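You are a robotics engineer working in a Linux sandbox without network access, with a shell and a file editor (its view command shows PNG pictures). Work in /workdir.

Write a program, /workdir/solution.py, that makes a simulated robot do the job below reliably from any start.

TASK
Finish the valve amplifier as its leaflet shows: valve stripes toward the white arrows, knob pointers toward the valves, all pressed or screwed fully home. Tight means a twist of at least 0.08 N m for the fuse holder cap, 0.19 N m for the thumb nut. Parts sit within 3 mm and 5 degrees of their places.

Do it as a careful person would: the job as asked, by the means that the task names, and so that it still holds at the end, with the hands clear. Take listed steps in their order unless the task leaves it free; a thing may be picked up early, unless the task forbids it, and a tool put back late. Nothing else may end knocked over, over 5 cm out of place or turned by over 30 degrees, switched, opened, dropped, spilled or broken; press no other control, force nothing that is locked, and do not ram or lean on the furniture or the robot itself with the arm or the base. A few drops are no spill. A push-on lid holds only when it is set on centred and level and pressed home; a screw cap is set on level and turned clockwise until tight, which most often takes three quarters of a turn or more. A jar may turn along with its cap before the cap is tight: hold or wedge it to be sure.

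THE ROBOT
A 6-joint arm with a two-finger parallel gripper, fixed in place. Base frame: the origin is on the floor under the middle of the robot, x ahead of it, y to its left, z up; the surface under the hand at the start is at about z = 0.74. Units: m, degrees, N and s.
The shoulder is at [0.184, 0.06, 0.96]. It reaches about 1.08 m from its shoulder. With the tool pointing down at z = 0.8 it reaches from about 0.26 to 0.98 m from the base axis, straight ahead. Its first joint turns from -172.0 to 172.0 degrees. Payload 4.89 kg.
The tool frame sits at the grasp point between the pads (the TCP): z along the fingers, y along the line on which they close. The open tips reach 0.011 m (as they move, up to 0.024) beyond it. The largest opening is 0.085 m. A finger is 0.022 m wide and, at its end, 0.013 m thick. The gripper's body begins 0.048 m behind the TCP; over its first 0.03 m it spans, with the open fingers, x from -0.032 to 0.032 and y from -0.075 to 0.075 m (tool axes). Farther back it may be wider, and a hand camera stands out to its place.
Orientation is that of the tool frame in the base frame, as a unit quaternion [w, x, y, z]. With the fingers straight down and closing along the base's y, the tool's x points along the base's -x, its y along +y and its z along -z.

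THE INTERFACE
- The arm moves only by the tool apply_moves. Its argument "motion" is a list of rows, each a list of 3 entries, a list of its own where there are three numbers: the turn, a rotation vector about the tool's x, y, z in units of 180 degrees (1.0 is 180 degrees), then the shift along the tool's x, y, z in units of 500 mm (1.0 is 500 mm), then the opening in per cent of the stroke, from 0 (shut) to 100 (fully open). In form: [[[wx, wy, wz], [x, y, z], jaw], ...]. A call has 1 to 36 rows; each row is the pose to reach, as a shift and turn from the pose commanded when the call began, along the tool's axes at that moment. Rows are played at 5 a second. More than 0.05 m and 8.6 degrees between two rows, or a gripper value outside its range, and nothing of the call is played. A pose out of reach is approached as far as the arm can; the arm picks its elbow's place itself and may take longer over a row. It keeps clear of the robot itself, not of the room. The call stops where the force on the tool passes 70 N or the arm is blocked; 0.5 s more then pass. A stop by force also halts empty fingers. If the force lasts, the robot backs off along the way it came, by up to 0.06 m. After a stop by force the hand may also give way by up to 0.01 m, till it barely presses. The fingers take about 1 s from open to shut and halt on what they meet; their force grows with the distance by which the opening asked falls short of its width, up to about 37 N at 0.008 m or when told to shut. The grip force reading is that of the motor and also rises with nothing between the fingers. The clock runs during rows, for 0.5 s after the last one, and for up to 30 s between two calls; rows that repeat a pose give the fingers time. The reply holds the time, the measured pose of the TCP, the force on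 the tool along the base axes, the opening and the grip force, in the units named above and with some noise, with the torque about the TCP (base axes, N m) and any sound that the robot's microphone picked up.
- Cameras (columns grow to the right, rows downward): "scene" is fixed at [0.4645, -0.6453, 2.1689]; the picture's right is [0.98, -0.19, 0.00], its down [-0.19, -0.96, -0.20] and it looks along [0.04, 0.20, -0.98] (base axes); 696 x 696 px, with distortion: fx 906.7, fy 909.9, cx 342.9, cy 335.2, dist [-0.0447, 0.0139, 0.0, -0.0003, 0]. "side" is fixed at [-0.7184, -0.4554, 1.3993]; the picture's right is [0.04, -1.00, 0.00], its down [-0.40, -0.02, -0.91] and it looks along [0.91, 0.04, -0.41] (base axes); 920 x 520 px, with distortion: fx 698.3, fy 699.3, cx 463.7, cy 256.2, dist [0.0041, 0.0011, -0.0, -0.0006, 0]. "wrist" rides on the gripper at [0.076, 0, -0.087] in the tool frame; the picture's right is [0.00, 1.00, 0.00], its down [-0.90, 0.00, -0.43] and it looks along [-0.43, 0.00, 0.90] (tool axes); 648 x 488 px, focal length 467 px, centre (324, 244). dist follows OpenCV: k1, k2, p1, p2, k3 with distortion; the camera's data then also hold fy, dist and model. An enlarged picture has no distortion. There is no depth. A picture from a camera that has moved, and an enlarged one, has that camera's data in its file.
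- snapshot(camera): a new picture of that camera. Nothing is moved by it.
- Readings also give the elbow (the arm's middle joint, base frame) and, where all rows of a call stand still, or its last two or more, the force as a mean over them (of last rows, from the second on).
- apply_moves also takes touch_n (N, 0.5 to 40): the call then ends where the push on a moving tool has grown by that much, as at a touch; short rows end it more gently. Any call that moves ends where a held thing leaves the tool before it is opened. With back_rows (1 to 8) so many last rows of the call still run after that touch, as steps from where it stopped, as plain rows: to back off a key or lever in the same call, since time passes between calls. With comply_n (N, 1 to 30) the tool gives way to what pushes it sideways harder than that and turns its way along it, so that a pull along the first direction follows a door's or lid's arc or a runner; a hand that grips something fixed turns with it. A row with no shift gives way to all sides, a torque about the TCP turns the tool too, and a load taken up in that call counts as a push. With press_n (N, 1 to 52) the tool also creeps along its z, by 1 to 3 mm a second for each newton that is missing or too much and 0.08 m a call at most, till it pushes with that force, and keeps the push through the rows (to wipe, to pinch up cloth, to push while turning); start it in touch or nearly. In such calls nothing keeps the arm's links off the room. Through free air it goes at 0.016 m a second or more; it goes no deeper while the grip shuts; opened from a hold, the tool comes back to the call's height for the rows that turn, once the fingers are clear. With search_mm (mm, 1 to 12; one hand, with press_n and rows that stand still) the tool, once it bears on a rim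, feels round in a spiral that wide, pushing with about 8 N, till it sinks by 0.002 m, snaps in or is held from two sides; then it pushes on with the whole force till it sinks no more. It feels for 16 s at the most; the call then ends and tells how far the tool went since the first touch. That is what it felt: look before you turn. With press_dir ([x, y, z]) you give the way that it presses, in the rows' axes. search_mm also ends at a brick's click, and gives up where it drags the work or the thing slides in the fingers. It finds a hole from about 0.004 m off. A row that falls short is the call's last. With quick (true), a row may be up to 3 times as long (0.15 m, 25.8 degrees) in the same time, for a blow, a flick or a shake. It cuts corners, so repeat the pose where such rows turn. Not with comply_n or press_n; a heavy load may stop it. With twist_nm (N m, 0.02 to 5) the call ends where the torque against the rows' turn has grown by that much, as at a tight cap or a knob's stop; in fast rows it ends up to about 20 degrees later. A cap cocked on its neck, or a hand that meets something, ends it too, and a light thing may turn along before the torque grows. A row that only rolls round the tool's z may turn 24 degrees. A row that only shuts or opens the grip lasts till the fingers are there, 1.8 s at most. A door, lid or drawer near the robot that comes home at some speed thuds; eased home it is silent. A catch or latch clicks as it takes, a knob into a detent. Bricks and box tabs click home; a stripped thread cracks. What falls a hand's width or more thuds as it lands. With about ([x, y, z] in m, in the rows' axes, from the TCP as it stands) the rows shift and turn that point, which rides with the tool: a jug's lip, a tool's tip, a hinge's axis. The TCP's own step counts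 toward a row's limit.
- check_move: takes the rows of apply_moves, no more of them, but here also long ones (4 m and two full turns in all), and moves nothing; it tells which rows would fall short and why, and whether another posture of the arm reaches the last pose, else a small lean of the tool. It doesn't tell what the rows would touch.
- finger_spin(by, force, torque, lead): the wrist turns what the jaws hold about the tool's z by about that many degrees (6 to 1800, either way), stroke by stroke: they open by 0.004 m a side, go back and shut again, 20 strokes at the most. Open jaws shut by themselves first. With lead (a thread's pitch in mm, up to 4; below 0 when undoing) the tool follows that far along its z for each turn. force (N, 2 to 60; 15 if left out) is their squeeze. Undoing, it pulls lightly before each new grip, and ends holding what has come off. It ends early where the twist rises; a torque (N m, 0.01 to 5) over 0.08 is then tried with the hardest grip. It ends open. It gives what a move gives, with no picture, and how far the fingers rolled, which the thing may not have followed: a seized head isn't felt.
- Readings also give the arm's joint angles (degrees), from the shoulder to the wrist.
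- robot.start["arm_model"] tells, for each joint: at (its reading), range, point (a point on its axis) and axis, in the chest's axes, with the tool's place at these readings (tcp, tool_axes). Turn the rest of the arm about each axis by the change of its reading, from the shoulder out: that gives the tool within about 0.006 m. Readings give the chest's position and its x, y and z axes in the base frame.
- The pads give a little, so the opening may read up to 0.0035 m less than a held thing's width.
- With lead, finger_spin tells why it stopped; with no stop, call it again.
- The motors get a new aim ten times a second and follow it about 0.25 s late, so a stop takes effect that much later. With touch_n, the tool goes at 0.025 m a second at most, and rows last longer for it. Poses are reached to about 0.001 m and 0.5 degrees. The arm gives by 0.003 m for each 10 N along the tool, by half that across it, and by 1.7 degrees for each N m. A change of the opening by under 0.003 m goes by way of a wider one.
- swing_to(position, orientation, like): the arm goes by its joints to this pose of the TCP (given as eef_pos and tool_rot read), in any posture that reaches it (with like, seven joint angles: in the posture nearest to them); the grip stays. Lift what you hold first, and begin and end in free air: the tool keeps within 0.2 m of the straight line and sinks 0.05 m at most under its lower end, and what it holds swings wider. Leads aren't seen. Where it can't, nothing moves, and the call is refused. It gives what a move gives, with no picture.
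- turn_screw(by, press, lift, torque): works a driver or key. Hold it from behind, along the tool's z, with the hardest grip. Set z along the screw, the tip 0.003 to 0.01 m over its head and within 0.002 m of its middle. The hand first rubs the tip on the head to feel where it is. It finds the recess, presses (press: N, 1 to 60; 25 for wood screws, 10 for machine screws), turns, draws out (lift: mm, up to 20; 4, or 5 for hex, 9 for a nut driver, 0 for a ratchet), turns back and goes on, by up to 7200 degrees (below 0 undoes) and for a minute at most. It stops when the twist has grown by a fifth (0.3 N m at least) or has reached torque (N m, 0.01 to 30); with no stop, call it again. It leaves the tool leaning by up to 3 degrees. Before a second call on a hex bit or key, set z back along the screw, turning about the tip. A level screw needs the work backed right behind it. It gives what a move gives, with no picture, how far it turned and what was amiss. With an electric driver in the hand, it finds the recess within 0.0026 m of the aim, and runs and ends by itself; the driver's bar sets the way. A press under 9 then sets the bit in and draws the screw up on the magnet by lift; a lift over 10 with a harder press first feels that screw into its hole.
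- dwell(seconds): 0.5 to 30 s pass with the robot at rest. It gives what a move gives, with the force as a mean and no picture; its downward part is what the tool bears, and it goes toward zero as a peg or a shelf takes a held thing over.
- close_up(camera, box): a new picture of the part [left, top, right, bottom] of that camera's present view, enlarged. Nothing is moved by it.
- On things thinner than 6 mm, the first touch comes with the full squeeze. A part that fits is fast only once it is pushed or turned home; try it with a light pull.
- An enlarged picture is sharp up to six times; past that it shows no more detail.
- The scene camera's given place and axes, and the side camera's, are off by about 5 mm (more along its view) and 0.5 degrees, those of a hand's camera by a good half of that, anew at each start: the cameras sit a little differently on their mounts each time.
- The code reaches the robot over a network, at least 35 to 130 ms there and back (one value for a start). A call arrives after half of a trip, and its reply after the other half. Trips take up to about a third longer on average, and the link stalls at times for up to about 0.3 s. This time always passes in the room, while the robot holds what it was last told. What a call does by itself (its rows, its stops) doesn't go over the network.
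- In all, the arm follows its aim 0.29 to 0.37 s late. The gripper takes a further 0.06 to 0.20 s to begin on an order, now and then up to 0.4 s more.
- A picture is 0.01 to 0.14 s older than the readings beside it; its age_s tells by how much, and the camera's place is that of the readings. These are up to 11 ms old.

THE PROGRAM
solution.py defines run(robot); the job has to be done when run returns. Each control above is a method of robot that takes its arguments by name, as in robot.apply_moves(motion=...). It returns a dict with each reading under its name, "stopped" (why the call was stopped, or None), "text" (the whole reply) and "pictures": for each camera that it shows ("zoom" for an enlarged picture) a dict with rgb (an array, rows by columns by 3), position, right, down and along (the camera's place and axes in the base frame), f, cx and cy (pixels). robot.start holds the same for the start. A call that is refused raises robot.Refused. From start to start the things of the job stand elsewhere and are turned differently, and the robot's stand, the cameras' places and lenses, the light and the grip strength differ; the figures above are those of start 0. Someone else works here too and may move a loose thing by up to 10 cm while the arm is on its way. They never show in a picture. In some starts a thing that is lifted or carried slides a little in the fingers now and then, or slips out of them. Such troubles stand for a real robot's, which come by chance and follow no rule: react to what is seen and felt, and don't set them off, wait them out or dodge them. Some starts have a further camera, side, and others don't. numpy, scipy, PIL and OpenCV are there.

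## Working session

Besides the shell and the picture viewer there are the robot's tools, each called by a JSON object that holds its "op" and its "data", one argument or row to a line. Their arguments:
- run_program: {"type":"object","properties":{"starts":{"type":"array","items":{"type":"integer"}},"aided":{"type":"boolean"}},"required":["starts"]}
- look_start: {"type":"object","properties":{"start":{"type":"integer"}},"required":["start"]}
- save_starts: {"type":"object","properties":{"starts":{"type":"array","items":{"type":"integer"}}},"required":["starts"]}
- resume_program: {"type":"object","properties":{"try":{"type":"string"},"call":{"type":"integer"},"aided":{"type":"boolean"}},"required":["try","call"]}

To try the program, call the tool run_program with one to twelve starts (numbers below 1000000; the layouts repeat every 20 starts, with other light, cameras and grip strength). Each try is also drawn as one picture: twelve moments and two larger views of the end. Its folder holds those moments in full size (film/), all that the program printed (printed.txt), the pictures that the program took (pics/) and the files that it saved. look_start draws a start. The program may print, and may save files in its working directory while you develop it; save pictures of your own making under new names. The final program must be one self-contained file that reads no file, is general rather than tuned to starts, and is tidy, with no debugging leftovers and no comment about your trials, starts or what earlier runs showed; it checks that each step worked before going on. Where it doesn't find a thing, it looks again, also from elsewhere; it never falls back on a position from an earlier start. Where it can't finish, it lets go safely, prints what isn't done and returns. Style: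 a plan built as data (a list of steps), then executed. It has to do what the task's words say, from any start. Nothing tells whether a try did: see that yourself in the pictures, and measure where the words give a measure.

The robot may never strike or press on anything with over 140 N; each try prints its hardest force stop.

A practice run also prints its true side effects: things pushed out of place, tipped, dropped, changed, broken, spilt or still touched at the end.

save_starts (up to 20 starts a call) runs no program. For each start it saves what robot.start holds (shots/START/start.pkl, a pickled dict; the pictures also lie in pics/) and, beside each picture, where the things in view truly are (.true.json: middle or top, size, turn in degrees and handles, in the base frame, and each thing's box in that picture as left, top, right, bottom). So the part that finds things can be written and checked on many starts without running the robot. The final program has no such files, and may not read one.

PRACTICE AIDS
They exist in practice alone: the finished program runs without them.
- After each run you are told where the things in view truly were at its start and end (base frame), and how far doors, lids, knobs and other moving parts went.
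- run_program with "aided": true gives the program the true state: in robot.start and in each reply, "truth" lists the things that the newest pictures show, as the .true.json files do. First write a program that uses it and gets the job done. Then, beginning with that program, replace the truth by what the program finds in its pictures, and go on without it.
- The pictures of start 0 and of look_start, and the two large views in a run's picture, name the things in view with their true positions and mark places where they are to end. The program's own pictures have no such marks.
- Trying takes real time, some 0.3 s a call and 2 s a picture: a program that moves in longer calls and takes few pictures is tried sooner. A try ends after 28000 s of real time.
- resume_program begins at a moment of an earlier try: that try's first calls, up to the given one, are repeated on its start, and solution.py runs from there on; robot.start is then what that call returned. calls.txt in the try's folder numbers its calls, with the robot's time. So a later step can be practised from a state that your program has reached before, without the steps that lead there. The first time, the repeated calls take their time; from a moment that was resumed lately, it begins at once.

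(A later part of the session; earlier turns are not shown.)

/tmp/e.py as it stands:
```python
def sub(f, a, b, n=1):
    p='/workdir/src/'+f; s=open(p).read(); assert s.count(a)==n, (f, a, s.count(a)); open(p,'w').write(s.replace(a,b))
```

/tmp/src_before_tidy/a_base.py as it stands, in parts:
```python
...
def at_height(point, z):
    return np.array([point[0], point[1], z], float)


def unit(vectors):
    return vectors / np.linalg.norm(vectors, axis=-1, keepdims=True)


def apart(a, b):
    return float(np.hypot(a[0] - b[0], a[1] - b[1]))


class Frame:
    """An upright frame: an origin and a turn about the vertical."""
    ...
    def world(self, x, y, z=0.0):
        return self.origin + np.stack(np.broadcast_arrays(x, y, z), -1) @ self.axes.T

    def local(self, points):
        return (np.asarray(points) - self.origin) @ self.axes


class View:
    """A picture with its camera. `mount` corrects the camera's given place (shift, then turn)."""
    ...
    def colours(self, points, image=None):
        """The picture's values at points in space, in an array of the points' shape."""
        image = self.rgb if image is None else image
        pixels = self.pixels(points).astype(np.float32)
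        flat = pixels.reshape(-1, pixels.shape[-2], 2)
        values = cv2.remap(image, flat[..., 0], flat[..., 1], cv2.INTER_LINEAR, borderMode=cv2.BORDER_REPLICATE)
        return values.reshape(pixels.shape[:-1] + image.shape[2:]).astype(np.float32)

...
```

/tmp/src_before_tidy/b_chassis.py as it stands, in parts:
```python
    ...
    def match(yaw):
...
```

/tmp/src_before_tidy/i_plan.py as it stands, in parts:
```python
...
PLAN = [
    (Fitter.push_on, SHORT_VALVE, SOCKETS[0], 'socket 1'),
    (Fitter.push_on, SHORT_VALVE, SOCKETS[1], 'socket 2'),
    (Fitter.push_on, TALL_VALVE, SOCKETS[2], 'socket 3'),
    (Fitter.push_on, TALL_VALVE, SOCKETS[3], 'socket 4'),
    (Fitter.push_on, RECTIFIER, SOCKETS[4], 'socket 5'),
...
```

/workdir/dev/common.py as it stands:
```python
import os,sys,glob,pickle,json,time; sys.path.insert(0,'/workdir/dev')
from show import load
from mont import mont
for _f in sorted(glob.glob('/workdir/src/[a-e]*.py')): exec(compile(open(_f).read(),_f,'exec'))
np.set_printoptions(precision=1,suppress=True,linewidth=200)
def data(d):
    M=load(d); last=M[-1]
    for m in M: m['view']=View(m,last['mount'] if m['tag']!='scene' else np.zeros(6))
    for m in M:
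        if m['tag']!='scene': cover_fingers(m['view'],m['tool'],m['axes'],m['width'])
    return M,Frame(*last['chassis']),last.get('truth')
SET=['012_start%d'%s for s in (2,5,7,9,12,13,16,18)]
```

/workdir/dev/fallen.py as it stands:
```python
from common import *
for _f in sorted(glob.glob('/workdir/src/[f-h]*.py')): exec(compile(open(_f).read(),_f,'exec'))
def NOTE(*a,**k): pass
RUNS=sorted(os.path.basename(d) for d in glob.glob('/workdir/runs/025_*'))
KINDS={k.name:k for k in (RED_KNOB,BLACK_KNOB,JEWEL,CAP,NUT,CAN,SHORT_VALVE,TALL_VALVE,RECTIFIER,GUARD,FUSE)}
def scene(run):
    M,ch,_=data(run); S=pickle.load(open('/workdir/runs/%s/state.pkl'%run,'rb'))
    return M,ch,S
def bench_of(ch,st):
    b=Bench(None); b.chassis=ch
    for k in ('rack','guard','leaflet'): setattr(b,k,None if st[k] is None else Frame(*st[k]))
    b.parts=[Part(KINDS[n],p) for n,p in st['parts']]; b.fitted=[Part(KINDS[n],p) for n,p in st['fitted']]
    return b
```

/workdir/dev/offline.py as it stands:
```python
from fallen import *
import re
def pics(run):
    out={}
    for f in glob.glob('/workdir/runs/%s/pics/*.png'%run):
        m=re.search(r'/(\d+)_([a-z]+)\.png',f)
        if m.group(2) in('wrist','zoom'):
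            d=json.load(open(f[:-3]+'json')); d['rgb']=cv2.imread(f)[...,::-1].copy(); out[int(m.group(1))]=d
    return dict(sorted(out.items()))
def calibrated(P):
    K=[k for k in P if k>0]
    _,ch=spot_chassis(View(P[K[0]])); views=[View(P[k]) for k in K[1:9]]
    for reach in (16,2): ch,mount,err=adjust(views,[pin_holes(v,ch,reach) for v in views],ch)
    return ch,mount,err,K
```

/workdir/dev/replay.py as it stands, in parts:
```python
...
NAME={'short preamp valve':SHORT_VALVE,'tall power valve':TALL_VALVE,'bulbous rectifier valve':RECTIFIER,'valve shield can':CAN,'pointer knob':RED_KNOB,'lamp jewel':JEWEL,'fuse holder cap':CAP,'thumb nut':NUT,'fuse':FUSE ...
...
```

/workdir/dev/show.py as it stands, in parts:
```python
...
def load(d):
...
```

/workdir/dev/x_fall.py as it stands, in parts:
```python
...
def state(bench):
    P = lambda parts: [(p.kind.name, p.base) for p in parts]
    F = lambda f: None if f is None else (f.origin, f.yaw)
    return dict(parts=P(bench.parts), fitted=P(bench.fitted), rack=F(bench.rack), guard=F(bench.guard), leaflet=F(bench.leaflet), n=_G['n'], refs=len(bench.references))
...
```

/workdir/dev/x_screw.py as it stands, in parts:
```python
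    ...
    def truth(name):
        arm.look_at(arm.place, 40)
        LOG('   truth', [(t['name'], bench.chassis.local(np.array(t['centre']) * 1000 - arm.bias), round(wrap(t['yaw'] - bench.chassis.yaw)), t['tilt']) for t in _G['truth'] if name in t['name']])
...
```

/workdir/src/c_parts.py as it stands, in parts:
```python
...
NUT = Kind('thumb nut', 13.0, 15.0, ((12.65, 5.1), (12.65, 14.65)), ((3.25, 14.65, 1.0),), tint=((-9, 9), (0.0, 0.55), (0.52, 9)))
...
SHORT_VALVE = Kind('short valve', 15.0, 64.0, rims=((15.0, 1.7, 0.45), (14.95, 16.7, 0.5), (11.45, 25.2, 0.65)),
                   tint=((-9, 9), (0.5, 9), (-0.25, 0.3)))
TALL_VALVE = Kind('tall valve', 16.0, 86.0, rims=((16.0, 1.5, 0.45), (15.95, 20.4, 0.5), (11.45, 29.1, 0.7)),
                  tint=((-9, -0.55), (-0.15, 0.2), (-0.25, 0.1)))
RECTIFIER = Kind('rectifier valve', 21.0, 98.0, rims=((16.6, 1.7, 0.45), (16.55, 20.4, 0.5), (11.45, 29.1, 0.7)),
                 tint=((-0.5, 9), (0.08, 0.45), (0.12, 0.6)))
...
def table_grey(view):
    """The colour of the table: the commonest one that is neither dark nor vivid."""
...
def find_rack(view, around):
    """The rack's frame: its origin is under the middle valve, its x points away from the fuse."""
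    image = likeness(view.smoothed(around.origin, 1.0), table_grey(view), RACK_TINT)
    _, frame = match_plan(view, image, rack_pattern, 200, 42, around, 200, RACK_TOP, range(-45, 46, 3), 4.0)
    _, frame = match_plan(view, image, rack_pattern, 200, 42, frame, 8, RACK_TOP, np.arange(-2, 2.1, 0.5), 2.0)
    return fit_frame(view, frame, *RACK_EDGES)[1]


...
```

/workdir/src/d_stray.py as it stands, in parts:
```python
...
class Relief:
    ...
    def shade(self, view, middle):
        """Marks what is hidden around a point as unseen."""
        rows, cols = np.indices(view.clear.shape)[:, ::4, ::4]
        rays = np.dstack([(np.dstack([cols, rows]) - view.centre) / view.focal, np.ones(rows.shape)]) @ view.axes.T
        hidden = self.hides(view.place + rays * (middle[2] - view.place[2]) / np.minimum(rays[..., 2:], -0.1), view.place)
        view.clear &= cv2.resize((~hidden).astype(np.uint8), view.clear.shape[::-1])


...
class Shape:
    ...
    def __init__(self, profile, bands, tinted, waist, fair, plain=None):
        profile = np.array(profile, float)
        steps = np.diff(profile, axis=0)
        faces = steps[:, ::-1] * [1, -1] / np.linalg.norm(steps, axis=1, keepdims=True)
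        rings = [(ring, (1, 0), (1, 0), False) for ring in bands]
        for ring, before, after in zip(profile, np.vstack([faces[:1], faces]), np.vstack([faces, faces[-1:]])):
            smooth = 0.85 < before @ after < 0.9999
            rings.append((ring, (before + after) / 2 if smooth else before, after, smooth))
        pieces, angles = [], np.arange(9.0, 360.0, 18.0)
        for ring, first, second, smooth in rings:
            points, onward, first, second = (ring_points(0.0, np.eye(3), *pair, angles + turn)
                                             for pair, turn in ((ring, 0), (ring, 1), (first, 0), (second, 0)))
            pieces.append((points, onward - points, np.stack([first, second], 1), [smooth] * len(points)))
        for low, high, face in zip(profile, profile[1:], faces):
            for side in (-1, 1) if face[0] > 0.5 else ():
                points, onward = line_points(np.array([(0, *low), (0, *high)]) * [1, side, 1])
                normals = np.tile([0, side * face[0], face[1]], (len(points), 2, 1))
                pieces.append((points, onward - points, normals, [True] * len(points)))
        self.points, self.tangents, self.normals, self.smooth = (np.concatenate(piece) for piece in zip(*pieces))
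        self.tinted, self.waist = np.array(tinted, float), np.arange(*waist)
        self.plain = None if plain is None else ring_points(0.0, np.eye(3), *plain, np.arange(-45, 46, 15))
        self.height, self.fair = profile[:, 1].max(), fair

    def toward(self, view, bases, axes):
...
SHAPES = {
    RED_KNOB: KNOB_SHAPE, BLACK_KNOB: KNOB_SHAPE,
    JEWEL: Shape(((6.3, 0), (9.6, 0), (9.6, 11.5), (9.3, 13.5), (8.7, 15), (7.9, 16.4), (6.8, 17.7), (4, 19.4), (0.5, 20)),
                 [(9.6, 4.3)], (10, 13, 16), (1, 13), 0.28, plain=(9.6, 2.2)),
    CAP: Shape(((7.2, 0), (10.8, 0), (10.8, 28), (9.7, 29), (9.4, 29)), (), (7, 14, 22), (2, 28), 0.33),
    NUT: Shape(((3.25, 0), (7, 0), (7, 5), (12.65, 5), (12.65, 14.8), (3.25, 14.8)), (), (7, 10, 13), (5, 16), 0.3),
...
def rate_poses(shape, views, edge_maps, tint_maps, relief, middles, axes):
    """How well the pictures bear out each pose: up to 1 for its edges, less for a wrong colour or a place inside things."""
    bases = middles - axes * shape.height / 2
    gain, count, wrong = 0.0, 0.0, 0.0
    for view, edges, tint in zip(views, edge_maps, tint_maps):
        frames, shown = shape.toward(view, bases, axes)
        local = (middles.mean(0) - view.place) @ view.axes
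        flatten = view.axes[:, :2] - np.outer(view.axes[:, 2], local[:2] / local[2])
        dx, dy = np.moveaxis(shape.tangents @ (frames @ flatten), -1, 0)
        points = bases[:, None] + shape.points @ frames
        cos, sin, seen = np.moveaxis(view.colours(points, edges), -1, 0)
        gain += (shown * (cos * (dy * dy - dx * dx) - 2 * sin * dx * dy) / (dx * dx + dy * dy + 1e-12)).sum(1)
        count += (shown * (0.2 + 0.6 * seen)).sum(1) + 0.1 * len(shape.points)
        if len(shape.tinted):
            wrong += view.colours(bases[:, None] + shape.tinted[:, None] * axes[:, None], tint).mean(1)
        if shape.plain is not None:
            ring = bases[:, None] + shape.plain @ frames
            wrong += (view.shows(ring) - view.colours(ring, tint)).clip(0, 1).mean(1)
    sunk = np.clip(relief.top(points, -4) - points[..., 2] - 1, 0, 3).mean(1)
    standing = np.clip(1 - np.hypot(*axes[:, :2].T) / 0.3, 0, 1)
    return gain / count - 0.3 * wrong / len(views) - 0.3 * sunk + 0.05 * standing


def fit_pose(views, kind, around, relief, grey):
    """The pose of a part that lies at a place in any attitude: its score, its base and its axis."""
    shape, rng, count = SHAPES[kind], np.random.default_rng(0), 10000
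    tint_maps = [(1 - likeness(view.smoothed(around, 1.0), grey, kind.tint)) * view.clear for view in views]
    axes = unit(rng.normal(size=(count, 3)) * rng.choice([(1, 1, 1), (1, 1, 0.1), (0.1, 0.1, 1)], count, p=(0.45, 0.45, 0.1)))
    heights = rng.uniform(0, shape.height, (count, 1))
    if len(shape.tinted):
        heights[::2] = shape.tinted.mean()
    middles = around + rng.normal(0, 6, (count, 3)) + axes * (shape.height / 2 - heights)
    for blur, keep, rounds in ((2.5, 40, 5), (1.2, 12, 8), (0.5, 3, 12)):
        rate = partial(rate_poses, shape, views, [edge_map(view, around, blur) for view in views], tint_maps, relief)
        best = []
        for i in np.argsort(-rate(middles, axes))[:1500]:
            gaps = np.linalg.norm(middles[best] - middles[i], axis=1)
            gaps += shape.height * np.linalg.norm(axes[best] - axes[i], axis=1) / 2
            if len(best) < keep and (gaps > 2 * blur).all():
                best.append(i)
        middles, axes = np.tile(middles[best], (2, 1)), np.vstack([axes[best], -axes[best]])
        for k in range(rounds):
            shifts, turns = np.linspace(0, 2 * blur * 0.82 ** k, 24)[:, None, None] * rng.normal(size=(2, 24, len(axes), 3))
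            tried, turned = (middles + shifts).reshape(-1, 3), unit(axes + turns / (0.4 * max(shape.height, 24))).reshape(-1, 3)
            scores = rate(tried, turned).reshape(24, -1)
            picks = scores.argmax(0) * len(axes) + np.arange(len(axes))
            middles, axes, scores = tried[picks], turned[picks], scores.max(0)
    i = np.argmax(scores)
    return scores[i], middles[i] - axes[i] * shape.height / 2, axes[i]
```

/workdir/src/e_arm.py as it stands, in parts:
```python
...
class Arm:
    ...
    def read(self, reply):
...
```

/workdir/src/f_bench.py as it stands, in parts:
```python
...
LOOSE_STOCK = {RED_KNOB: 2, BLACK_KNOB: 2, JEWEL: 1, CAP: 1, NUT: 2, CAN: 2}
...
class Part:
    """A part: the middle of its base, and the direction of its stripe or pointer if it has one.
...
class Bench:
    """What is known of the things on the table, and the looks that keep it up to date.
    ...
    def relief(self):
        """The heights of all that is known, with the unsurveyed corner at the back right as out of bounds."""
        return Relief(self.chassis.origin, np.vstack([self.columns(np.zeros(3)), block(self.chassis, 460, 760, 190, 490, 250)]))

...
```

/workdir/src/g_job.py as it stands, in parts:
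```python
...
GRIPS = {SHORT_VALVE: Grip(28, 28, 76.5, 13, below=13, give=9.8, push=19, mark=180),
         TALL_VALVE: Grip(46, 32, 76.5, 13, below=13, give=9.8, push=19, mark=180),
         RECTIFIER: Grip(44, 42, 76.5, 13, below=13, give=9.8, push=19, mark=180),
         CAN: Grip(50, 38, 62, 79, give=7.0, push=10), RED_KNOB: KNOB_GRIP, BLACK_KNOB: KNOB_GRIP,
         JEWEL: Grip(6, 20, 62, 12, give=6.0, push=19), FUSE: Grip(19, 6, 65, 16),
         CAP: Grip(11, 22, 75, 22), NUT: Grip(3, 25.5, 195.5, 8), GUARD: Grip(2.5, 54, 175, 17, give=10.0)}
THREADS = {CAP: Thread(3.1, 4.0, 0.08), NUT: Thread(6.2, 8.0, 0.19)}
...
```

```bash
cd /workdir && cat > /tmp/t.py <<'EOF'
import sys; sys.path.insert(0,'/workdir/dev')
from fallen import *
C={(r,n):(k,p) for f in '01' for r,n,k,p in pickle.load(open('/tmp/cand%s.pkl'%f,'rb'))}
for run in RUNS:
    S=pickle.load(open('/workdir/runs/%s/state.pkl'%run,'rb'))
    L=[l for l in open('/workdir/runs/%s/log.txt'%run) if l.startswith('DROP thumb') or l.startswith('DROP valve g')]
    print(run, [l.strip()[:50] for l in L])
    M=None
    for t,n in S['things']:
        if 'nut' in t['name'] or 'guard' in t['name']:
            if M is None: M,ch,_=data(run)
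            print('    ',t['name'],ch.local(1000*np.array(t['centre'])),t['tilt'],C.get((run,n),(0,None))[1] is not None)
EOF
python3 /tmp/t.py; for r in runs/030_start125 runs/030_start136 runs/028_start125; do echo $r; grep -h -B4 -A14 '!! the part slipped' $r/log.txt | grep -A18 -m1 'guard' | cut -c1-170| head -20; done
```

```text
025_start61 ['DROP thumb nut at [328.9  59.6 128.3] 1 16', 'DROP thumb nut at [163.4  35.2 250.1] 8 10']
025_start62 ['DROP thumb nut at [-71.7  33.3 250.1] 11 14', 'DROP thumb nut at [292.6 170.7 128.3] 1 10']
     thumb nut [-30.4  45.1  69.3] 0 True
025_start63 ['DROP valve guard at [-278.8  -23.1  245.7] 7 17', 'DROP thumb nut at [263.   88.2 209.5] 3 15', 'DROP thumb nut at [213.1  66.7 168.9] 2 17']
     valve guard [-346.4   23.1   19.1] 172 True
025_start64 ['DROP valve guard at [-184.8   14.6  245.7] 9 17', 'DROP thumb nut at [223.3   4.4 250.1] 6 9']
     valve guard [-296.3   21.5   22.1] 170 True
025_start65 ['DROP valve guard at [-390.4   95.2  245.7] 4 15', 'DROP thumb nut at [213.  136.3 250.1] 5 15']
     valve guard [-390.5   96.6    7.2] 0 True
025_start66 ['DROP thumb nut at [195.1  32.4 250.1] 8 17']
025_start68 ['DROP valve guard at [-317.5   15.5  245.7] 6 17', 'DROP thumb nut at [149.5 186.2 250.1] 8 17']
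     valve guard [-347.9   12.1    7.1] 0 True
025_start69 ['DROP valve guard at [-74.6  28.2 245.7] 12 15', 'DROP thumb nut at [ 65.7  34.1 250.1] 10 16']
     valve guard [-112.3   39.3  118.5] 146 True
025_start70 []
025_start74 ['DROP valve guard at [-275.2   60.5  245.7] 6 15']
     valve guard [-357.8   66.     6.6] 180 True
025_start75 ['DROP valve guard at [-359.    34.2  207.1] 3 16']
     valve guard [-358.8   32.3    7.2] 0 True
025_start77 ['DROP valve guard at [-188.1   59.6  245.7] 10 16', 'DROP thumb nut at [180.5 196.9 128.3] 1 10']
     valve guard [-227.6  103.8   27.3] 180 True
runs/030_start125
feel<close_on<take_guard t 1038.8 [-390.4   95.5   22.5] h -11.9 F [ 0.5 -0.9 -0.3] Tz 0.0 w 65.7 0.1 
set_jaw<close_on<take_guard t 1040.5 [-390.2   95.4   22.7] h -11.9 F [-0.7 -1.   0. ] Tz -0.02 w 54.1 39.1 
move<take_guard<lay_on t 1042.5 [-389.1   94.9   52.9] h -11.9 F [-0.7  0.2 -0.8] Tz -0.02 w 54.1 39.6 
travel<go<set_on t 1045.0 [-265.4   67.   245.4] h -36.6 F [-1.8 -2.1 -0.2] Tz 0.03 w 0.1 28.6 ['heard: thud', 'stopped in row 10: the held thing left the tool; the comma
  * !! the part slipped out of the fingers
  * == valve guard 1
set_jaw<clear_hand<recover t 1046.3 [-268.3   66.2  245.8] h -36.4 F [ 0.7  0.  -0.1] Tz 0.01 w 7.9 0.1 
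travel<go<withdraw t 1048.0 [-269.8   66.2  276.1] h -36.4 F [-0.3 -0.1  0. ] Tz 0.02 w 7.9 0.0 
set_jaw<withdraw<clear_hand t 1049.9 [-269.8   66.2  276.1] h -36.4 F [ 0.3 -0.5  0.1] Tz 0.02 w 85.1 0.1 
travel<go<face t 1053.0 [ -1.4  -3.8 364.9] h 0.4 F [-0.6  0.1 -0.1] Tz 0.02 w 85.1 0.0 
  # picture 104 see<see_from<follow_chassis<find_again
  * panel 0.66 [ 0. -0.  0.]
travel<go<face t 1056.5 [-237.7   38.3  355.2] h 80.5 F [-0.1  0.1 -0.5] Tz -0.02 w 85.1 0.0 
  # picture 105 see<see_from<find_guard<find_again
  * guard 0.83
  # picture 106 check_chassis<lay_on<carry_out
  * panel 0.00 [0. 0. 0.]
travel<go<face t 1061.4 [ -0.8  -5.4 364.3] h 0.6 F [ 0.5  0.2 -1.1] Tz 0.01 w 85.1 0.1 
  # picture 107 see<see_from<check_chassis<lay_on
runs/030_start136
settle<close_on<take_guard t 1014.1 [-369.2  113.4   23.7] h -9.6 F [0.5 0.5 0.5] Tz 0.02 w 65.9 0.0 
set_jaw<close_on<take_guard t 1015.9 [-369.2  113.4   23.7] h -9.6 F [-0.9 -0.7  0.3] Tz -0.04 w 54.0 37.1 
move<take_guard<lay_on t 1017.9 [-368.1  113.8   52.6] h -9.6 F [-0.7 -1.3 -1.2] Tz -0.01 w 54.0 37.4 
travel<go<set_on t 1020.6 [-244.4   76.2  245.4] h -36.7 F [-0.1  0.1 -0.5] Tz -0.02 w 0.0 27.4 ['heard: thud', 'stopped in row 11: the held thing left the tool; the comm
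  * !! the part slipped out of the fingers
  * == valve guard 1
set_jaw<clear_hand<recover t 1022.0 [-246.7   77.2  246.4] h -36.4 F [0.1 0.  0.4] Tz -0.01 w 8.2 0.0 
travel<go<withdraw t 1023.8 [-247.1   77.2  275.8] h -36.4 F [0.5 0.3 0.2] Tz 0.04 w 8.2 0.0 
set_jaw<withdraw<clear_hand t 1026.0 [-247.1   77.2  275.8] h -36.4 F [0.4 0.  0.1] Tz -0.03 w 85.0 0.1 
travel<go<face t 1028.9 [ -2.2  -3.2 363.8] h 0.5 F [ 1.2  0.2 -0.3] Tz 0.03 w 85.0 0.1 
  # picture 103 see<see_from<follow_chassis<find_again
  * panel 0.70 [ 0.2 -0.5  0. ]
travel<go<face t 1032.5 [-239.3   38.   355. ] h 80.5 F [ 0.1 -0.2 -0.1] Tz -0.01 w 85.0 0.0 
  # picture 104 see<see_from<find_guard<find_again
  * guard 0.82
  # picture 105 check_chassis<lay_on<carry_out
  * panel 0.00 [0. 0. 0.]
travel<go<face t 1037.5 [ -1.6  -5.7 364.2] h 0.5 F [-0.1  0.3  0.1] Tz 0.01 w 85.0 0.0 
  # picture 106 see<see_from<check_chassis<lay_on
runs/028_start125
settle<close_on<take_guard t 1402.5 [-390.4   95.3   22.3] h -11.9 F [1.1 0.1 0.1] Tz 0.01 w 65.7 0.1 
set_jaw<close_on<take_guard t 1404.6 [-390.3   95.4   22.4] h -11.9 F [ 0.3 -0.5  1. ] Tz 0.14 w 53.8 39.3 
move<take_guard<lay_on t 1406.7 [-391.7   95.1   54.4] h -11.9 F [-0.3  0.  -0.1] Tz 0.01 w 50.8 1.5 
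travel<go<set_on t 1407.8 [-393.    95.3   83.9] h -11.9 F [-0.6 -0.7  2.2] Tz -0.03 w 0.0 24.1 ['stopped in row 3: the held thing left the tool; the commanded pose is no
  * !! the part slipped out of the fingers
  * == valve guard 1
set_jaw<clear_hand<recover t 1408.9 [-393.4   95.1   81. ] h -11.9 F [-0.3 -0.3  0.6] Tz 0.0 w 7.8 0.1 
travel<go<withdraw t 1411.4 [-391.6   96.6  272.9] h -11.9 F [-0.3 -0.6 -1.2] Tz -0.01 w 7.8 0.0 
set_jaw<withdraw<clear_hand t 1413.5 [-391.6   96.6  272.8] h -11.9 F [-0.4  0.7  0. ] Tz -0.02 w 85.3 0.0 
travel<go<face t 1417.2 [ -0.9  -9.6 359.7] h -0.0 F [1.3 0.8 0.7] Tz 0.0 w 85.3 0.0 
  # picture 162 see<see_from<follow_chassis<find_again
  * panel 0.66 [ 0.3 -0.2  0. ]
travel<go<face t 1420.7 [-234.4   39.6  351.4] h 79.9 F [-0.3 -1.4  0.6] Tz 0.02 w 85.3 0.0 
  # picture 163 see<see_from<find_guard<find_again
  * guard 0.82
  # picture 164 check_chassis<lay_on<carry_out
  * panel 0.00 [0. 0. 0.]
travel<go<face t 1425.6 [ -1.   -9.4 359.3] h -0.0 F [-0.1  0.8  0.7] Tz -0.01 w 85.3 0.1 
  # picture 165 see<see_from<check_chassis<lay_on
```

```bash
cd /workdir && cat > /tmp/t.py <<'EOF'
import glob,re,pickle,sys,numpy as np
sys.path.insert(0,'/workdir/dev')
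w=lambda a:(a+180)%360-180
res={}
for d in sorted(glob.glob('/workdir/runs/030_*')+glob.glob('/workdir/runs/020_*')+glob.glob('/workdir/runs/028_*')):
    try:
        f=open(sorted(glob.glob(d+'/meta*.pks'))[-1],'rb'); m=pickle.load(f); yaw=m['chassis'][1]
    except Exception as e: continue
    for l in open(d+'/log.txt'):
        m=re.match(r'  \* gap (\w+ (?:valve|knob)) (\S+) \[(.*?)\] (\S+) (\S+) \| truth.*yaw (\S+) tilt (\S+)',l)
        if m: res.setdefault(m.group(1),[]).append((float(m.group(5)),w(float(m.group(6))-yaw),float(m.group(4))))
for k,v in res.items():
    v=np.array(v); e=v[:,0]-v[:,1]; print(k,len(v),'true sd %.2f max %.1f | meas-true mean %.2f sd %.2f max %.1f'%(v[:,1].std(),abs(v[:,1]).max(),e.mean(),e.std(),abs(e).max()),'min strength %.2f'%v[:,2].min())
    print('    ',[(round(a,1),round(b,1)) for a,b,_ in v.tolist() if abs(b)>2.2 or abs(a)>2.5])
EOF
python3 /tmp/t.py
```

```text
short valve 46 true sd 0.72 max 2.2 | meas-true mean -0.04 sd 0.53 max 1.5 min strength 0.88
     [(1.8, 2.2), (2.4, 2.2)]
tall valve 46 true sd 0.56 max 1.7 | meas-true mean -0.12 sd 0.39 max 1.2 min strength 0.86
     []
rectifier valve 22 true sd 1.48 max 3.2 | meas-true mean -0.22 sd 0.77 max 2.7 min strength 0.36
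     [(1.3, 3.2), (0.0, 2.7), (-2.7, -3.2)]
red knob 46 true sd 0.59 max 1.8 | meas-true mean 0.06 sd 0.50 max 2.0 min strength 1.00
     []
black knob 44 true sd 0.56 max 1.2 | meas-true mean 0.17 sd 0.33 max 0.9 min strength 1.01
     []
```

```bash
cd /workdir && cat > dev/cases.py <<'EOF'
# gathers all four-sided looks at fallen parts into /tmp/cases/*.pkl
from offline import *
from replay import replay, NAME
CENTRE={SHORT_VALVE:25.5,TALL_VALVE:36.5,RECTIFIER:42.5}
os.makedirs('/tmp/cases',exist_ok=True)
def save(name,kind,views,around,b,grey,truth):
    pickle.dump(dict(name=name,kind=kind.name,views=[(dict(v.picture,rgb=v.rgb),v.mount,v.clear) for v in views],around=around,chassis=(b.chassis.origin,b.chassis.yaw),
      leaflet=(b.leaflet.origin,b.leaflet.yaw),rack=(b.rack.origin,b.rack.yaw),guard=None if b.guard is None else (b.guard.origin,b.guard.yaw),parts=[(p.kind.name,p.base) for p in b.parts],fitted=[(p.kind.name,p.base) for p in b.fitted],vacated=b.vacated,grey=grey,truth=truth),open('/tmp/cases/%s.pkl'%name,'wb'))
C={(r,n):(k,p) for f in '01' for r,n,k,p in pickle.load(open('/tmp/cand%s.pkl'%f,'rb'))}
for run in RUNS:
    M,ch,S=scene(run); b=bench_of(ch,S['last']); grey=table_grey(M[10]['view'])
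    b.vacated=[p for n,p in S['first']['parts'] if KINDS[n] in LOOSE_STOCK and all(apart(p,q.base)>3 for q in b.parts)]
    for t,n in S['things']:
        k,p=C[run,n]; kind=KINDS[k]
        if p is None or kind not in SHAPES: continue
        save('%s_%03d'%(run[9:],n),kind,[M[n+j]['view'] for j in range(4)],p,b,grey,(1000*np.array(t['centre'])-M[-1]['bias']*[1,1,0],t['tilt']))
for d in sorted(glob.glob('/workdir/runs/028_*')+glob.glob('/workdir/runs/030_*')):
    run=os.path.basename(d); L=open(d+'/log.txt').read().split('\n'); lines=[i for i,l in enumerate(L) if l.startswith('  * locate')]
    if not lines: continue
    M,ch,_=data(run); num=lambda s:[float(x) for x in re.findall(r'-?\d+\.?\d*',s)]
    exec(open('/workdir/src/i_plan.py').read())
    for i in lines:
        m=re.match(r'  \* locate ([a-z ]+) (.*)',L[i]); kind=KINDS[m.group(1)]; v=num(m.group(2)); around=ch.world(*v[1:4])
        ns=[int(x.split()[2]) for x in L[:i] if x.startswith('  # picture')][-4:]
        b=Bench(None); b.chassis=ch; l=num([x for x in L if '* leaflet' in x][0]); b.leaflet=Frame(ch.world(*l[1:4]),ch.yaw+l[4])
        b.rack=find_rack(M[14]['view'],Frame(ch.world(-270,40),ch.yaw+90))
        done=[x for x in L[:i] if re.match(r'  \* == .* 0$',x)]
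        for _,k,spot,_ in PLAN[:len(done)-1]: b.fitted.append(Part(k,np.array([*spot,GRIPS[k].seat-(THREADS[k].depth if k in THREADS else 0)])))
        b.vacated=[ch.world(*p) for p in ((250,-100),(300,0),(330,60),(270,150),(350,-60))]
        truth=None
        for t in M[ns[-1]]['truth'] or ():
            c=1000*np.array(t['centre'])-M[-1]['bias']*[1,1,0]
            if t['name'].split()[-1]==kind.name.split()[-1] and np.linalg.norm(c-around)<(45 if kind.height>50 else 20): truth=(c,t['tilt'])
        save('%s_%03d'%(run[:3]+run[9:],ns[0]),kind,[M[n]['view'] for n in ns],around,b,table_grey(M[10]['view']),truth)
P=pics('031_start205'); o,yaw,mount,grey,lo,ly,ro,ry=pickle.load(open('/tmp/s205.pkl','rb')); ch=Frame(o,yaw)
b=Bench(None); b.chassis=ch; b.leaflet=Frame(lo,ly); b.rack=Frame(ro,ry); b.vacated=[ch.world(*p) for p in ((250,-100),(300,0),(330,60),(270,150),(350,-60))]
for _,k,spot,_ in PLAN[:16]: b.fitted.append(Part(k,np.array([*spot,GRIPS[k].seat-(THREADS[k].depth if k in THREADS else 0)])))
for ks,a,t in (((753,755,757,759),(206.5,-28,7.5),1),((796,798,800,802),(208.5,-28,7.5),1),((806,808,810,812),None,0),((815,817,819,821),None,0)):
    views=[View(P[k],mount) for k in ks]
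    D=[unit(v.axes@np.r_[(np.array(v.rgb.shape[1::-1])/2-v.centre)/v.focal,1]) for v in views]
    around=np.linalg.solve(sum(np.eye(3)-np.outer(d,d) for d in D),sum((np.eye(3)-np.outer(d,d))@v.place for v,d in zip(views,D)))
    save('205_%d'%ks[0],NUT,views,at_height(around,747.5),b,grey,(ch.world(206.7,-28.3,12.2),90) if t else None)
EOF
cd dev && time python3 cases.py; ls /tmp/cases | wc -l; du -sh /tmp/cases
cat > t_cases.py <<'EOF'
from fallen import *
CENTRE={SHORT_VALVE:25.5,TALL_VALVE:36.5,RECTIFIER:42.5}
def case(f):
    c=pickle.load(open(f,'rb')); b=bench_of(Frame(*c['chassis']),c); b.vacated=c['vacated']; b.grey=c['grey']; views=[]
    for p,m,clear in c['views']: v=View(p,m); v.clear=clear.copy(); views.append(v)
    return c,b,views,KINDS[c['kind']]
def one(f):
    c,b,views,kind=case(f); relief=b.relief()
    for v in views: relief.shade(v,c['around'])
    t0=time.process_time(); s,base,axis=fit_pose(views,kind,c['around'],relief,b.grey); tilt=np.degrees(np.arccos(axis[2]))
    err=None if c['truth'] is None else (np.linalg.norm(base+axis*CENTRE.get(kind,kind.height/2)-c['truth'][0]),tilt-c['truth'][1])
    return c['name'],(kind.name,s/SHAPES[kind].fair,base,axis,err,time.process_time()-t0,b.chassis.local(base+axis*kind.height/2),tilt)
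if __name__=='__main__':
    import multiprocessing as mp
    cv2.setNumThreads(1)
    F=sorted(glob.glob('/tmp/cases/*.pkl'))
    if len(sys.argv)>2: F=[f for f in F if any(w in pickle.load(open(f,'rb'))['kind'] for w in sys.argv[2:])]
    R=dict(mp.Pool(2).map(one,F,1)); pickle.dump(R,open('/tmp/res_%s.pkl'%sys.argv[1],'wb'))
    for k in KINDS:
        r=[(n,v) for n,v in R.items() if v[0]==k]
        if not r: continue
        good=[v[1] for n,v in r if v[4] and v[4][0]<3 and abs(v[4][1])<7]
        print(k,len(r),'good',len(good),np.sort(good)[:6].round(2).tolist(),'t %.1f'%np.mean([v[5] for n,v in r]))
        print('    bad:',['%s %.2f/%.0f/%.0f'%(n,v[1],*v[4]) for n,v in r if v[4] and not (v[4][0]<3 and abs(v[4][1])<7)])
        print('    no truth:',sorted(round(float(v[1]),2) for n,v in r if not v[4]))
EOF
time OMP_NUM_THREADS=1 OPENBLAS_NUM_THREADS=1 python3 t_cases.py base
```

```text
79
383M	/tmp/cases
Still running in the background as job /tmp/bash_jobs.1000/49970f487707 (pid 7404).Traceback (most recent call last):
  File "/workdir/dev/cases.py", line 34, in <module>
    save('%s_%03d'%(run[:3]+run[9:],ns[0]),kind,[M[n]['view'] for n in ns],around,b,table_grey(M[10]['view']),truth)
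                    ~~~^^^^
TypeError: 'function' object is not subscriptable

real	3m22.966s
user	0m20.025s
sys	2m11.076s
```

```bash
kill -- -$(cat /tmp/bash_jobs.1000/49970f487707/pid); free -m; df -h /tmp /workdir | tail -2; ps aux --sort=-%mem | head -5 | cut -c1-150
```

```text
               total        used        free      shared  buff/cache   available
Mem:            3991         378        3185          13         674        3613
Swap:              0           0           0
/dev/vda        252G  8.5G   73G  11% /
/dev/vda        252G  8.5G   73G  11% /
USER       PID %CPU %MEM    VSZ   RSS TTY      STAT START   TIME COMMAND
root         1  0.9  0.3  68872 13720 ?        S<Ll Dec21   4:36 /process_api --firecracker-init --addr 0.0.0.0:2024 --max-ws-buffer-size 32768 --bloc
agent      982  0.0  0.1   5988  5000 ?        Ss   Dec21   0:00 bash /dev/fd/3
agent     7442  0.0  0.1   7112  4200 ?        R    00:21   0:00 ps aux --sort=-%mem
```

```bash
cd /workdir/dev && python3 - <<'EOF'
s=open('cases.py').read()
s=s.replace("for run in RUNS:\n","for run in RUNS if 'all' in sys.argv else ():\n")
s=s.replace("    exec(open('/workdir/src/i_plan.py').read())\n","")
s=s.replace("os.makedirs(","exec(open('/workdir/src/i_plan.py').read())\nos.makedirs(")
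open('cases.py','w').write(s)
s=open('t_cases.py').read()
s=s.replace("R=dict(mp.Pool(2).map(one,F,1))","R=dict(mp.get_context('spawn').Pool(2).map(one,F,1))").replace("    cv2.setNumThreads(1)\n","").replace("CENTRE=","cv2.setNumThreads(1)\nCENTRE=",1)
open('t_cases.py','w').write(s)
EOF
export OMP_NUM_THREADS=1 OPENBLAS_NUM_THREADS=1 MALLOC_TRIM_THRESHOLD_=4000000000 MALLOC_MMAP_THRESHOLD_=1000000000; time timeout 550 python3 cases.py; ls /tmp/cases | wc -l
```

```text
193
real	3m28.162s
user	1m19.692s
sys	1m59.111s
```

```bash
cd /workdir/dev && export OMP_NUM_THREADS=1 OPENBLAS_NUM_THREADS=1 MALLOC_TRIM_THRESHOLD_=4000000000 MALLOC_MMAP_THRESHOLD_=1000000000; time timeout 570 python3 t_cases.py base
```

```text
red knob 24 good 23 [1.84, 2.05, 2.12, 2.24, 2.28, 2.33] t 2.4
    bad: ['66_080 1.16/4/-9']
    no truth: []
black knob 14 good 13 [1.47, 1.63, 1.68, 2.05, 2.19, 2.21] t 2.4
    bad: ['70_090 0.94/2/9']
    no truth: []
lamp jewel 15 good 14 [1.48, 1.49, 1.55, 1.56, 1.59, 1.61] t 4.4
    bad: ['75_087 2.01/1/9']
    no truth: []
fuse holder cap 15 good 11 [1.96, 1.98, 2.02, 2.05, 2.06, 2.19] t 2.4
    bad: []
    no truth: [-0.13, -0.03, -0.03, 0.16]
thumb nut 51 good 1 [2.09] t 2.7
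    bad: ['205_753 0.97/7/-88', '205_796 0.97/6/87']
    no truth: [0.23, 0.38, 1.07, 1.18, 1.41, 1.47, 1.48, 1.61, 1.8, 1.87, 1.94, 1.97, 1.99, 2.1, 2.16, 2.18, 2.22, 2.36, 2.37, 2.38, 2.41, 2.42, 2.43, 2.43, 2.43, 2.44, 2.45, 2.47, 2.47, 2.48, 2.48, 2.48, 2.48, 2.49, 2.49, 2.49, 2.51, 2.51, 2.51, 2.51, 2.51, 2.53, 2.54, 2.55, 2.6, 2.63, 2.72, 2.72]
shield can 40 good 33 [1.52, 1.55, 1.61, 1.62, 1.65, 1.66] t 2.7
    bad: ['028131_057 0.51/27/50']
    no truth: [0.32, 0.37, 0.65, 0.76, 0.76, 0.8]
short valve 9 good 7 [1.32, 1.35, 1.47, 1.58, 1.73, 1.75] t 4.1
    bad: ['64_083 0.14/37/-88', '70_074 0.84/20/145']
    no truth: []
tall valve 9 good 7 [1.21, 1.28, 1.34, 1.44, 1.5, 1.76] t 4.2
    bad: ['69_082 0.70/42/73', '74_090 0.86/6/4']
    no truth: []
rectifier valve 16 good 13 [0.91, 1.09, 1.22, 1.29, 1.32, 1.38] t 6.9
    bad: ['64_095 0.24/49/87', '77_082 0.35/44/140']
    no truth: [0.07]
real	5m54.385s
user	10m16.089s
sys	0m50.209s
```

```bash
cd /workdir && cat > /tmp/p.py <<'EOF'
exec(open('/tmp/e.py').read())
sub('d_stray.py', """        self.tinted, self.waist = np.array(tinted, float), np.arange(*waist)
""", """        self.tinted, self.waist = np.array(tinted, float), np.arange(*waist)
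        self.core = np.array([(*(0.7 * np.interp(z, *profile.T[::-1]) * np.array(way)), z)
                              for z in tinted for way in ((0, 0), (1, 0), (0, 1), (-1, 0), (0, -1))])
""")
sub('d_stray.py', "view.colours(bases[:, None] + shape.tinted[:, None] * axes[:, None], tint).mean(1)", "view.colours(bases[:, None] + shape.core @ frames, tint).mean(1)")
sub('d_stray.py', "    for blur, keep, rounds in ((2.5, 40, 5), (1.2, 12, 8), (0.5, 3, 12)):", "    for blur, keep, rounds in ((2.5 if shape.height > 40 else 1.6, 60, 5), (1.1, 16, 8), (0.5, 4, 12)):")
EOF
python3 /tmp/p.py; cd dev; cat > cmp.py <<'EOF'
import pickle,sys,numpy as np
A,B=(pickle.load(open('/tmp/res_%s.pkl'%n,'rb')) for n in sys.argv[1:3]); np.set_printoptions(precision=1,suppress=True)
for n,b in B.items():
    a=A[n]
    if np.linalg.norm(a[6]-b[6])>1.5 or a[3]@b[3]<0.99: print(n,b[0],'%.2f -> %.2f'%(a[1],b[1]),a[6],b[6],'tilt %d -> %d'%(a[7],b[7]),'err',None if a[4] is None else (np.array(a[4]),np.array(b[4])))
EOF
export OMP_NUM_THREADS=1 OPENBLAS_NUM_THREADS=1 MALLOC_TRIM_THRESHOLD_=4000000000 MALLOC_MMAP_THRESHOLD_=1000000000; time timeout 570 python3 t_cases.py v1 knob jewel cap nut; python3 cmp.py base v1
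```

```text
red knob 24 good 24 [1.37, 1.85, 2.11, 2.13, 2.2, 2.33] t 2.8
    bad: []
    no truth: []
black knob 14 good 14 [1.17, 1.49, 1.63, 1.72, 2.09, 2.28] t 2.7
    bad: []
    no truth: []
lamp jewel 15 good 12 [1.45, 1.45, 1.48, 1.5, 1.64, 1.7] t 6.6
    bad: ['68_092 1.57/1/10', '75_087 2.02/0/10', '77_094 1.64/1/9']
    no truth: []
fuse holder cap 15 good 11 [1.92, 2.02, 2.05, 2.09, 2.12, 2.23] t 2.9
    bad: []
    no truth: [-0.11, -0.1, -0.08, 0.11]
thumb nut 51 good 3 [1.78, 1.78, 1.97] t 3.7
    bad: []
    no truth: [0.28, 0.41, 1.43, 1.44, 1.45, 1.75, 1.78, 1.79, 1.85, 1.92, 1.94, 1.97, 1.97, 2.11, 2.14, 2.19, 2.24, 2.33, 2.35, 2.35, 2.35, 2.36, 2.36, 2.36, 2.36, 2.36, 2.37, 2.39, 2.4, 2.4, 2.4, 2.4, 2.41, 2.41, 2.41, 2.42, 2.42, 2.42, 2.44, 2.48, 2.48, 2.49, 2.5, 2.51, 2.58, 2.59, 2.7, 2.7]
028123_179 fuse holder cap -0.13 -> -0.11 [ 160.3 -194.    16.6] [ 136.2 -232.2   19.6] tilt 115 -> 59 err None
028123_239 fuse holder cap 0.16 -> 0.11 [ -88.2 -258.6   16.4] [ -76.6 -237.7   18.4] tilt 58 -> 111 err None
028125_177 thumb nut 1.18 -> 1.78 [269.3 161.6  11.2] [264.6 159.4  12.2] tilt 92 -> 89 err None
028126_143 thumb nut 1.07 -> 1.79 [198.1 168.5   7.1] [195.1 168.   12.3] tilt 178 -> 90 err None
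205_753 thumb nut 0.97 -> 1.78 [211.8 -25.7   7.5] [206.7 -28.4  11.7] tilt 2 -> 90 err (array([  7.4, -87.7]), array([0.5, 0.1]))
205_796 thumb nut 0.97 -> 1.78 [207.1 -24.6   7.4] [206.6 -28.5  11.7] tilt 177 -> 90 err (array([ 6.1, 87.4]), array([0.6, 0.2]))
205_806 thumb nut 0.38 -> 0.41 [-495.3   42.9   11.3] [-503.4   43.1   13.1] tilt 65 -> 116 err None
205_815 thumb nut 0.23 -> 0.28 [-518.4  -28.1   11.9] [-511.5  -54.1   13.7] tilt 61 -> 115 err None
66_080 red knob 1.16 -> 1.37 [ 120.4 -107.5    8.8] [ 118.3 -107.2   11.4] tilt 81 -> 85 err (array([ 3.6, -8.8]), array([ 1. , -4.8]))
68_092 lamp jewel 1.61 -> 1.57 [121.2 -36.5  72.2] [121.2 -36.6  71.9] tilt 6 -> 9 err (array([0.6, 6. ]), array([0.7, 9.7]))
70_090 black knob 0.94 -> 1.17 [162.8  84.6  71.2] [161.8  83.2  71.3] tilt 8 -> 5 err (array([1.7, 8.7]), array([0.8, 5.2]))
77_094 lamp jewel 1.49 -> 1.64 [224.2  76.6  10.1] [224.2  76.8  10.2] tilt 2 -> 8 err (array([1. , 2.6]), array([0.9, 8.8]))
real	4m15.075s
user	6m34.892s
sys	1m16.909s
```

```bash
cd /workdir/dev; export OMP_NUM_THREADS=1 OPENBLAS_NUM_THREADS=1 MALLOC_TRIM_THRESHOLD_=4000000000 MALLOC_MMAP_THRESHOLD_=1000000000; time timeout 570 python3 t_cases.py v1b can valve; python3 cmp.py base v1b
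```

```text
shield can 40 good 33 [1.36, 1.52, 1.55, 1.63, 1.65, 1.66] t 3.7
    bad: ['65_072 1.08/7/0']
    no truth: [0.36, 0.38, 0.66, 0.67, 0.76, 0.8]
short valve 9 good 7 [1.36, 1.48, 1.5, 1.5, 1.7, 1.71] t 5.4
    bad: ['64_083 -0.10/19/3', '70_074 0.77/6/135']
    no truth: []
tall valve 9 good 8 [1.26, 1.35, 1.37, 1.49, 1.5, 1.67] t 5.6
    bad: ['69_082 0.53/44/76']
    no truth: []
rectifier valve 16 good 13 [1.16, 1.31, 1.31, 1.4, 1.41, 1.43] t 10.1
    bad: ['64_095 -0.16/41/85', '77_082 0.45/79/85']
    no truth: [-0.03]
028120_080 shield can 0.32 -> 0.36 [239.3 226.1  21.1] [244.4 222.5  28.5] tilt 93 -> 102 err None
028120_140 shield can 0.37 -> 0.38 [245.8 222.8  30.8] [247.9 241.1  35.8] tilt 104 -> 119 err None
028130_132 shield can 0.76 -> 0.67 [-266.5  147.1   28.4] [-251.2  147.7   35.2] tilt 106 -> 104 err None
028130_183 shield can 0.65 -> 0.66 [-249.3   15.1   49.2] [-248.7    3.3   49.2] tilt 112 -> 112 err None
028131_057 shield can 0.51 -> 1.36 [224.4  61.1  17.6] [220.   63.4  44.2] tilt 90 -> 40 err (array([26.7, 50.4]), array([0.8, 0.3]))
030121_104 rectifier valve 0.07 -> -0.03 [ 428.7 -244.1   64.8] [ 410.1 -239.6   80. ] tilt 169 -> 174 err None
64_083 short valve 0.14 -> -0.10 [-485.6  114.7   34.4] [-484.7   93.2   12.8] tilt 4 -> 95 err (array([ 36.9, -88.4]), array([18.7,  2.7]))
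64_095 rectifier valve 0.24 -> -0.16 [-95.9 -98.9  47.8] [-95.4 -97.6  66. ] tilt 175 -> 173 err (array([49.2, 87. ]), array([41.4, 85.3]))
65_072 shield can 1.61 -> 1.08 [-27.1  34.3 105.7] [-30.2  38.  112.2] tilt 40 -> 40 err (array([0.7, 0.8]), array([7.4, 0.3]))
69_082 tall valve 0.70 -> 0.53 [-54.1  14.1 121.6] [-57.   10.6 125.8] tilt 139 -> 143 err (array([42.2, 72.8]), array([43.9, 76.4]))
70_074 short valve 0.84 -> 0.77 [-197.7   43.8   55. ] [-199.4   44.3   41. ] tilt 163 -> 153 err (array([ 19.8, 145.3]), array([  6.4, 135.5]))
74_090 tall valve 0.86 -> 1.50 [-181.7  135.6   27.9] [-183.1  140.6   25.8] tilt 114 -> 111 err (array([6. , 3.6]), array([0.6, 0.1]))
77_082 rectifier valve 0.35 -> 0.45 [-193.2  135.2   48.3] [-166.5  141.8   19.7] tilt 139 -> 85 err (array([ 43.5, 139.6]), array([78.6, 85.1]))
real	4m18.581s
user	5m40.694s
sys	1m49.722s
```

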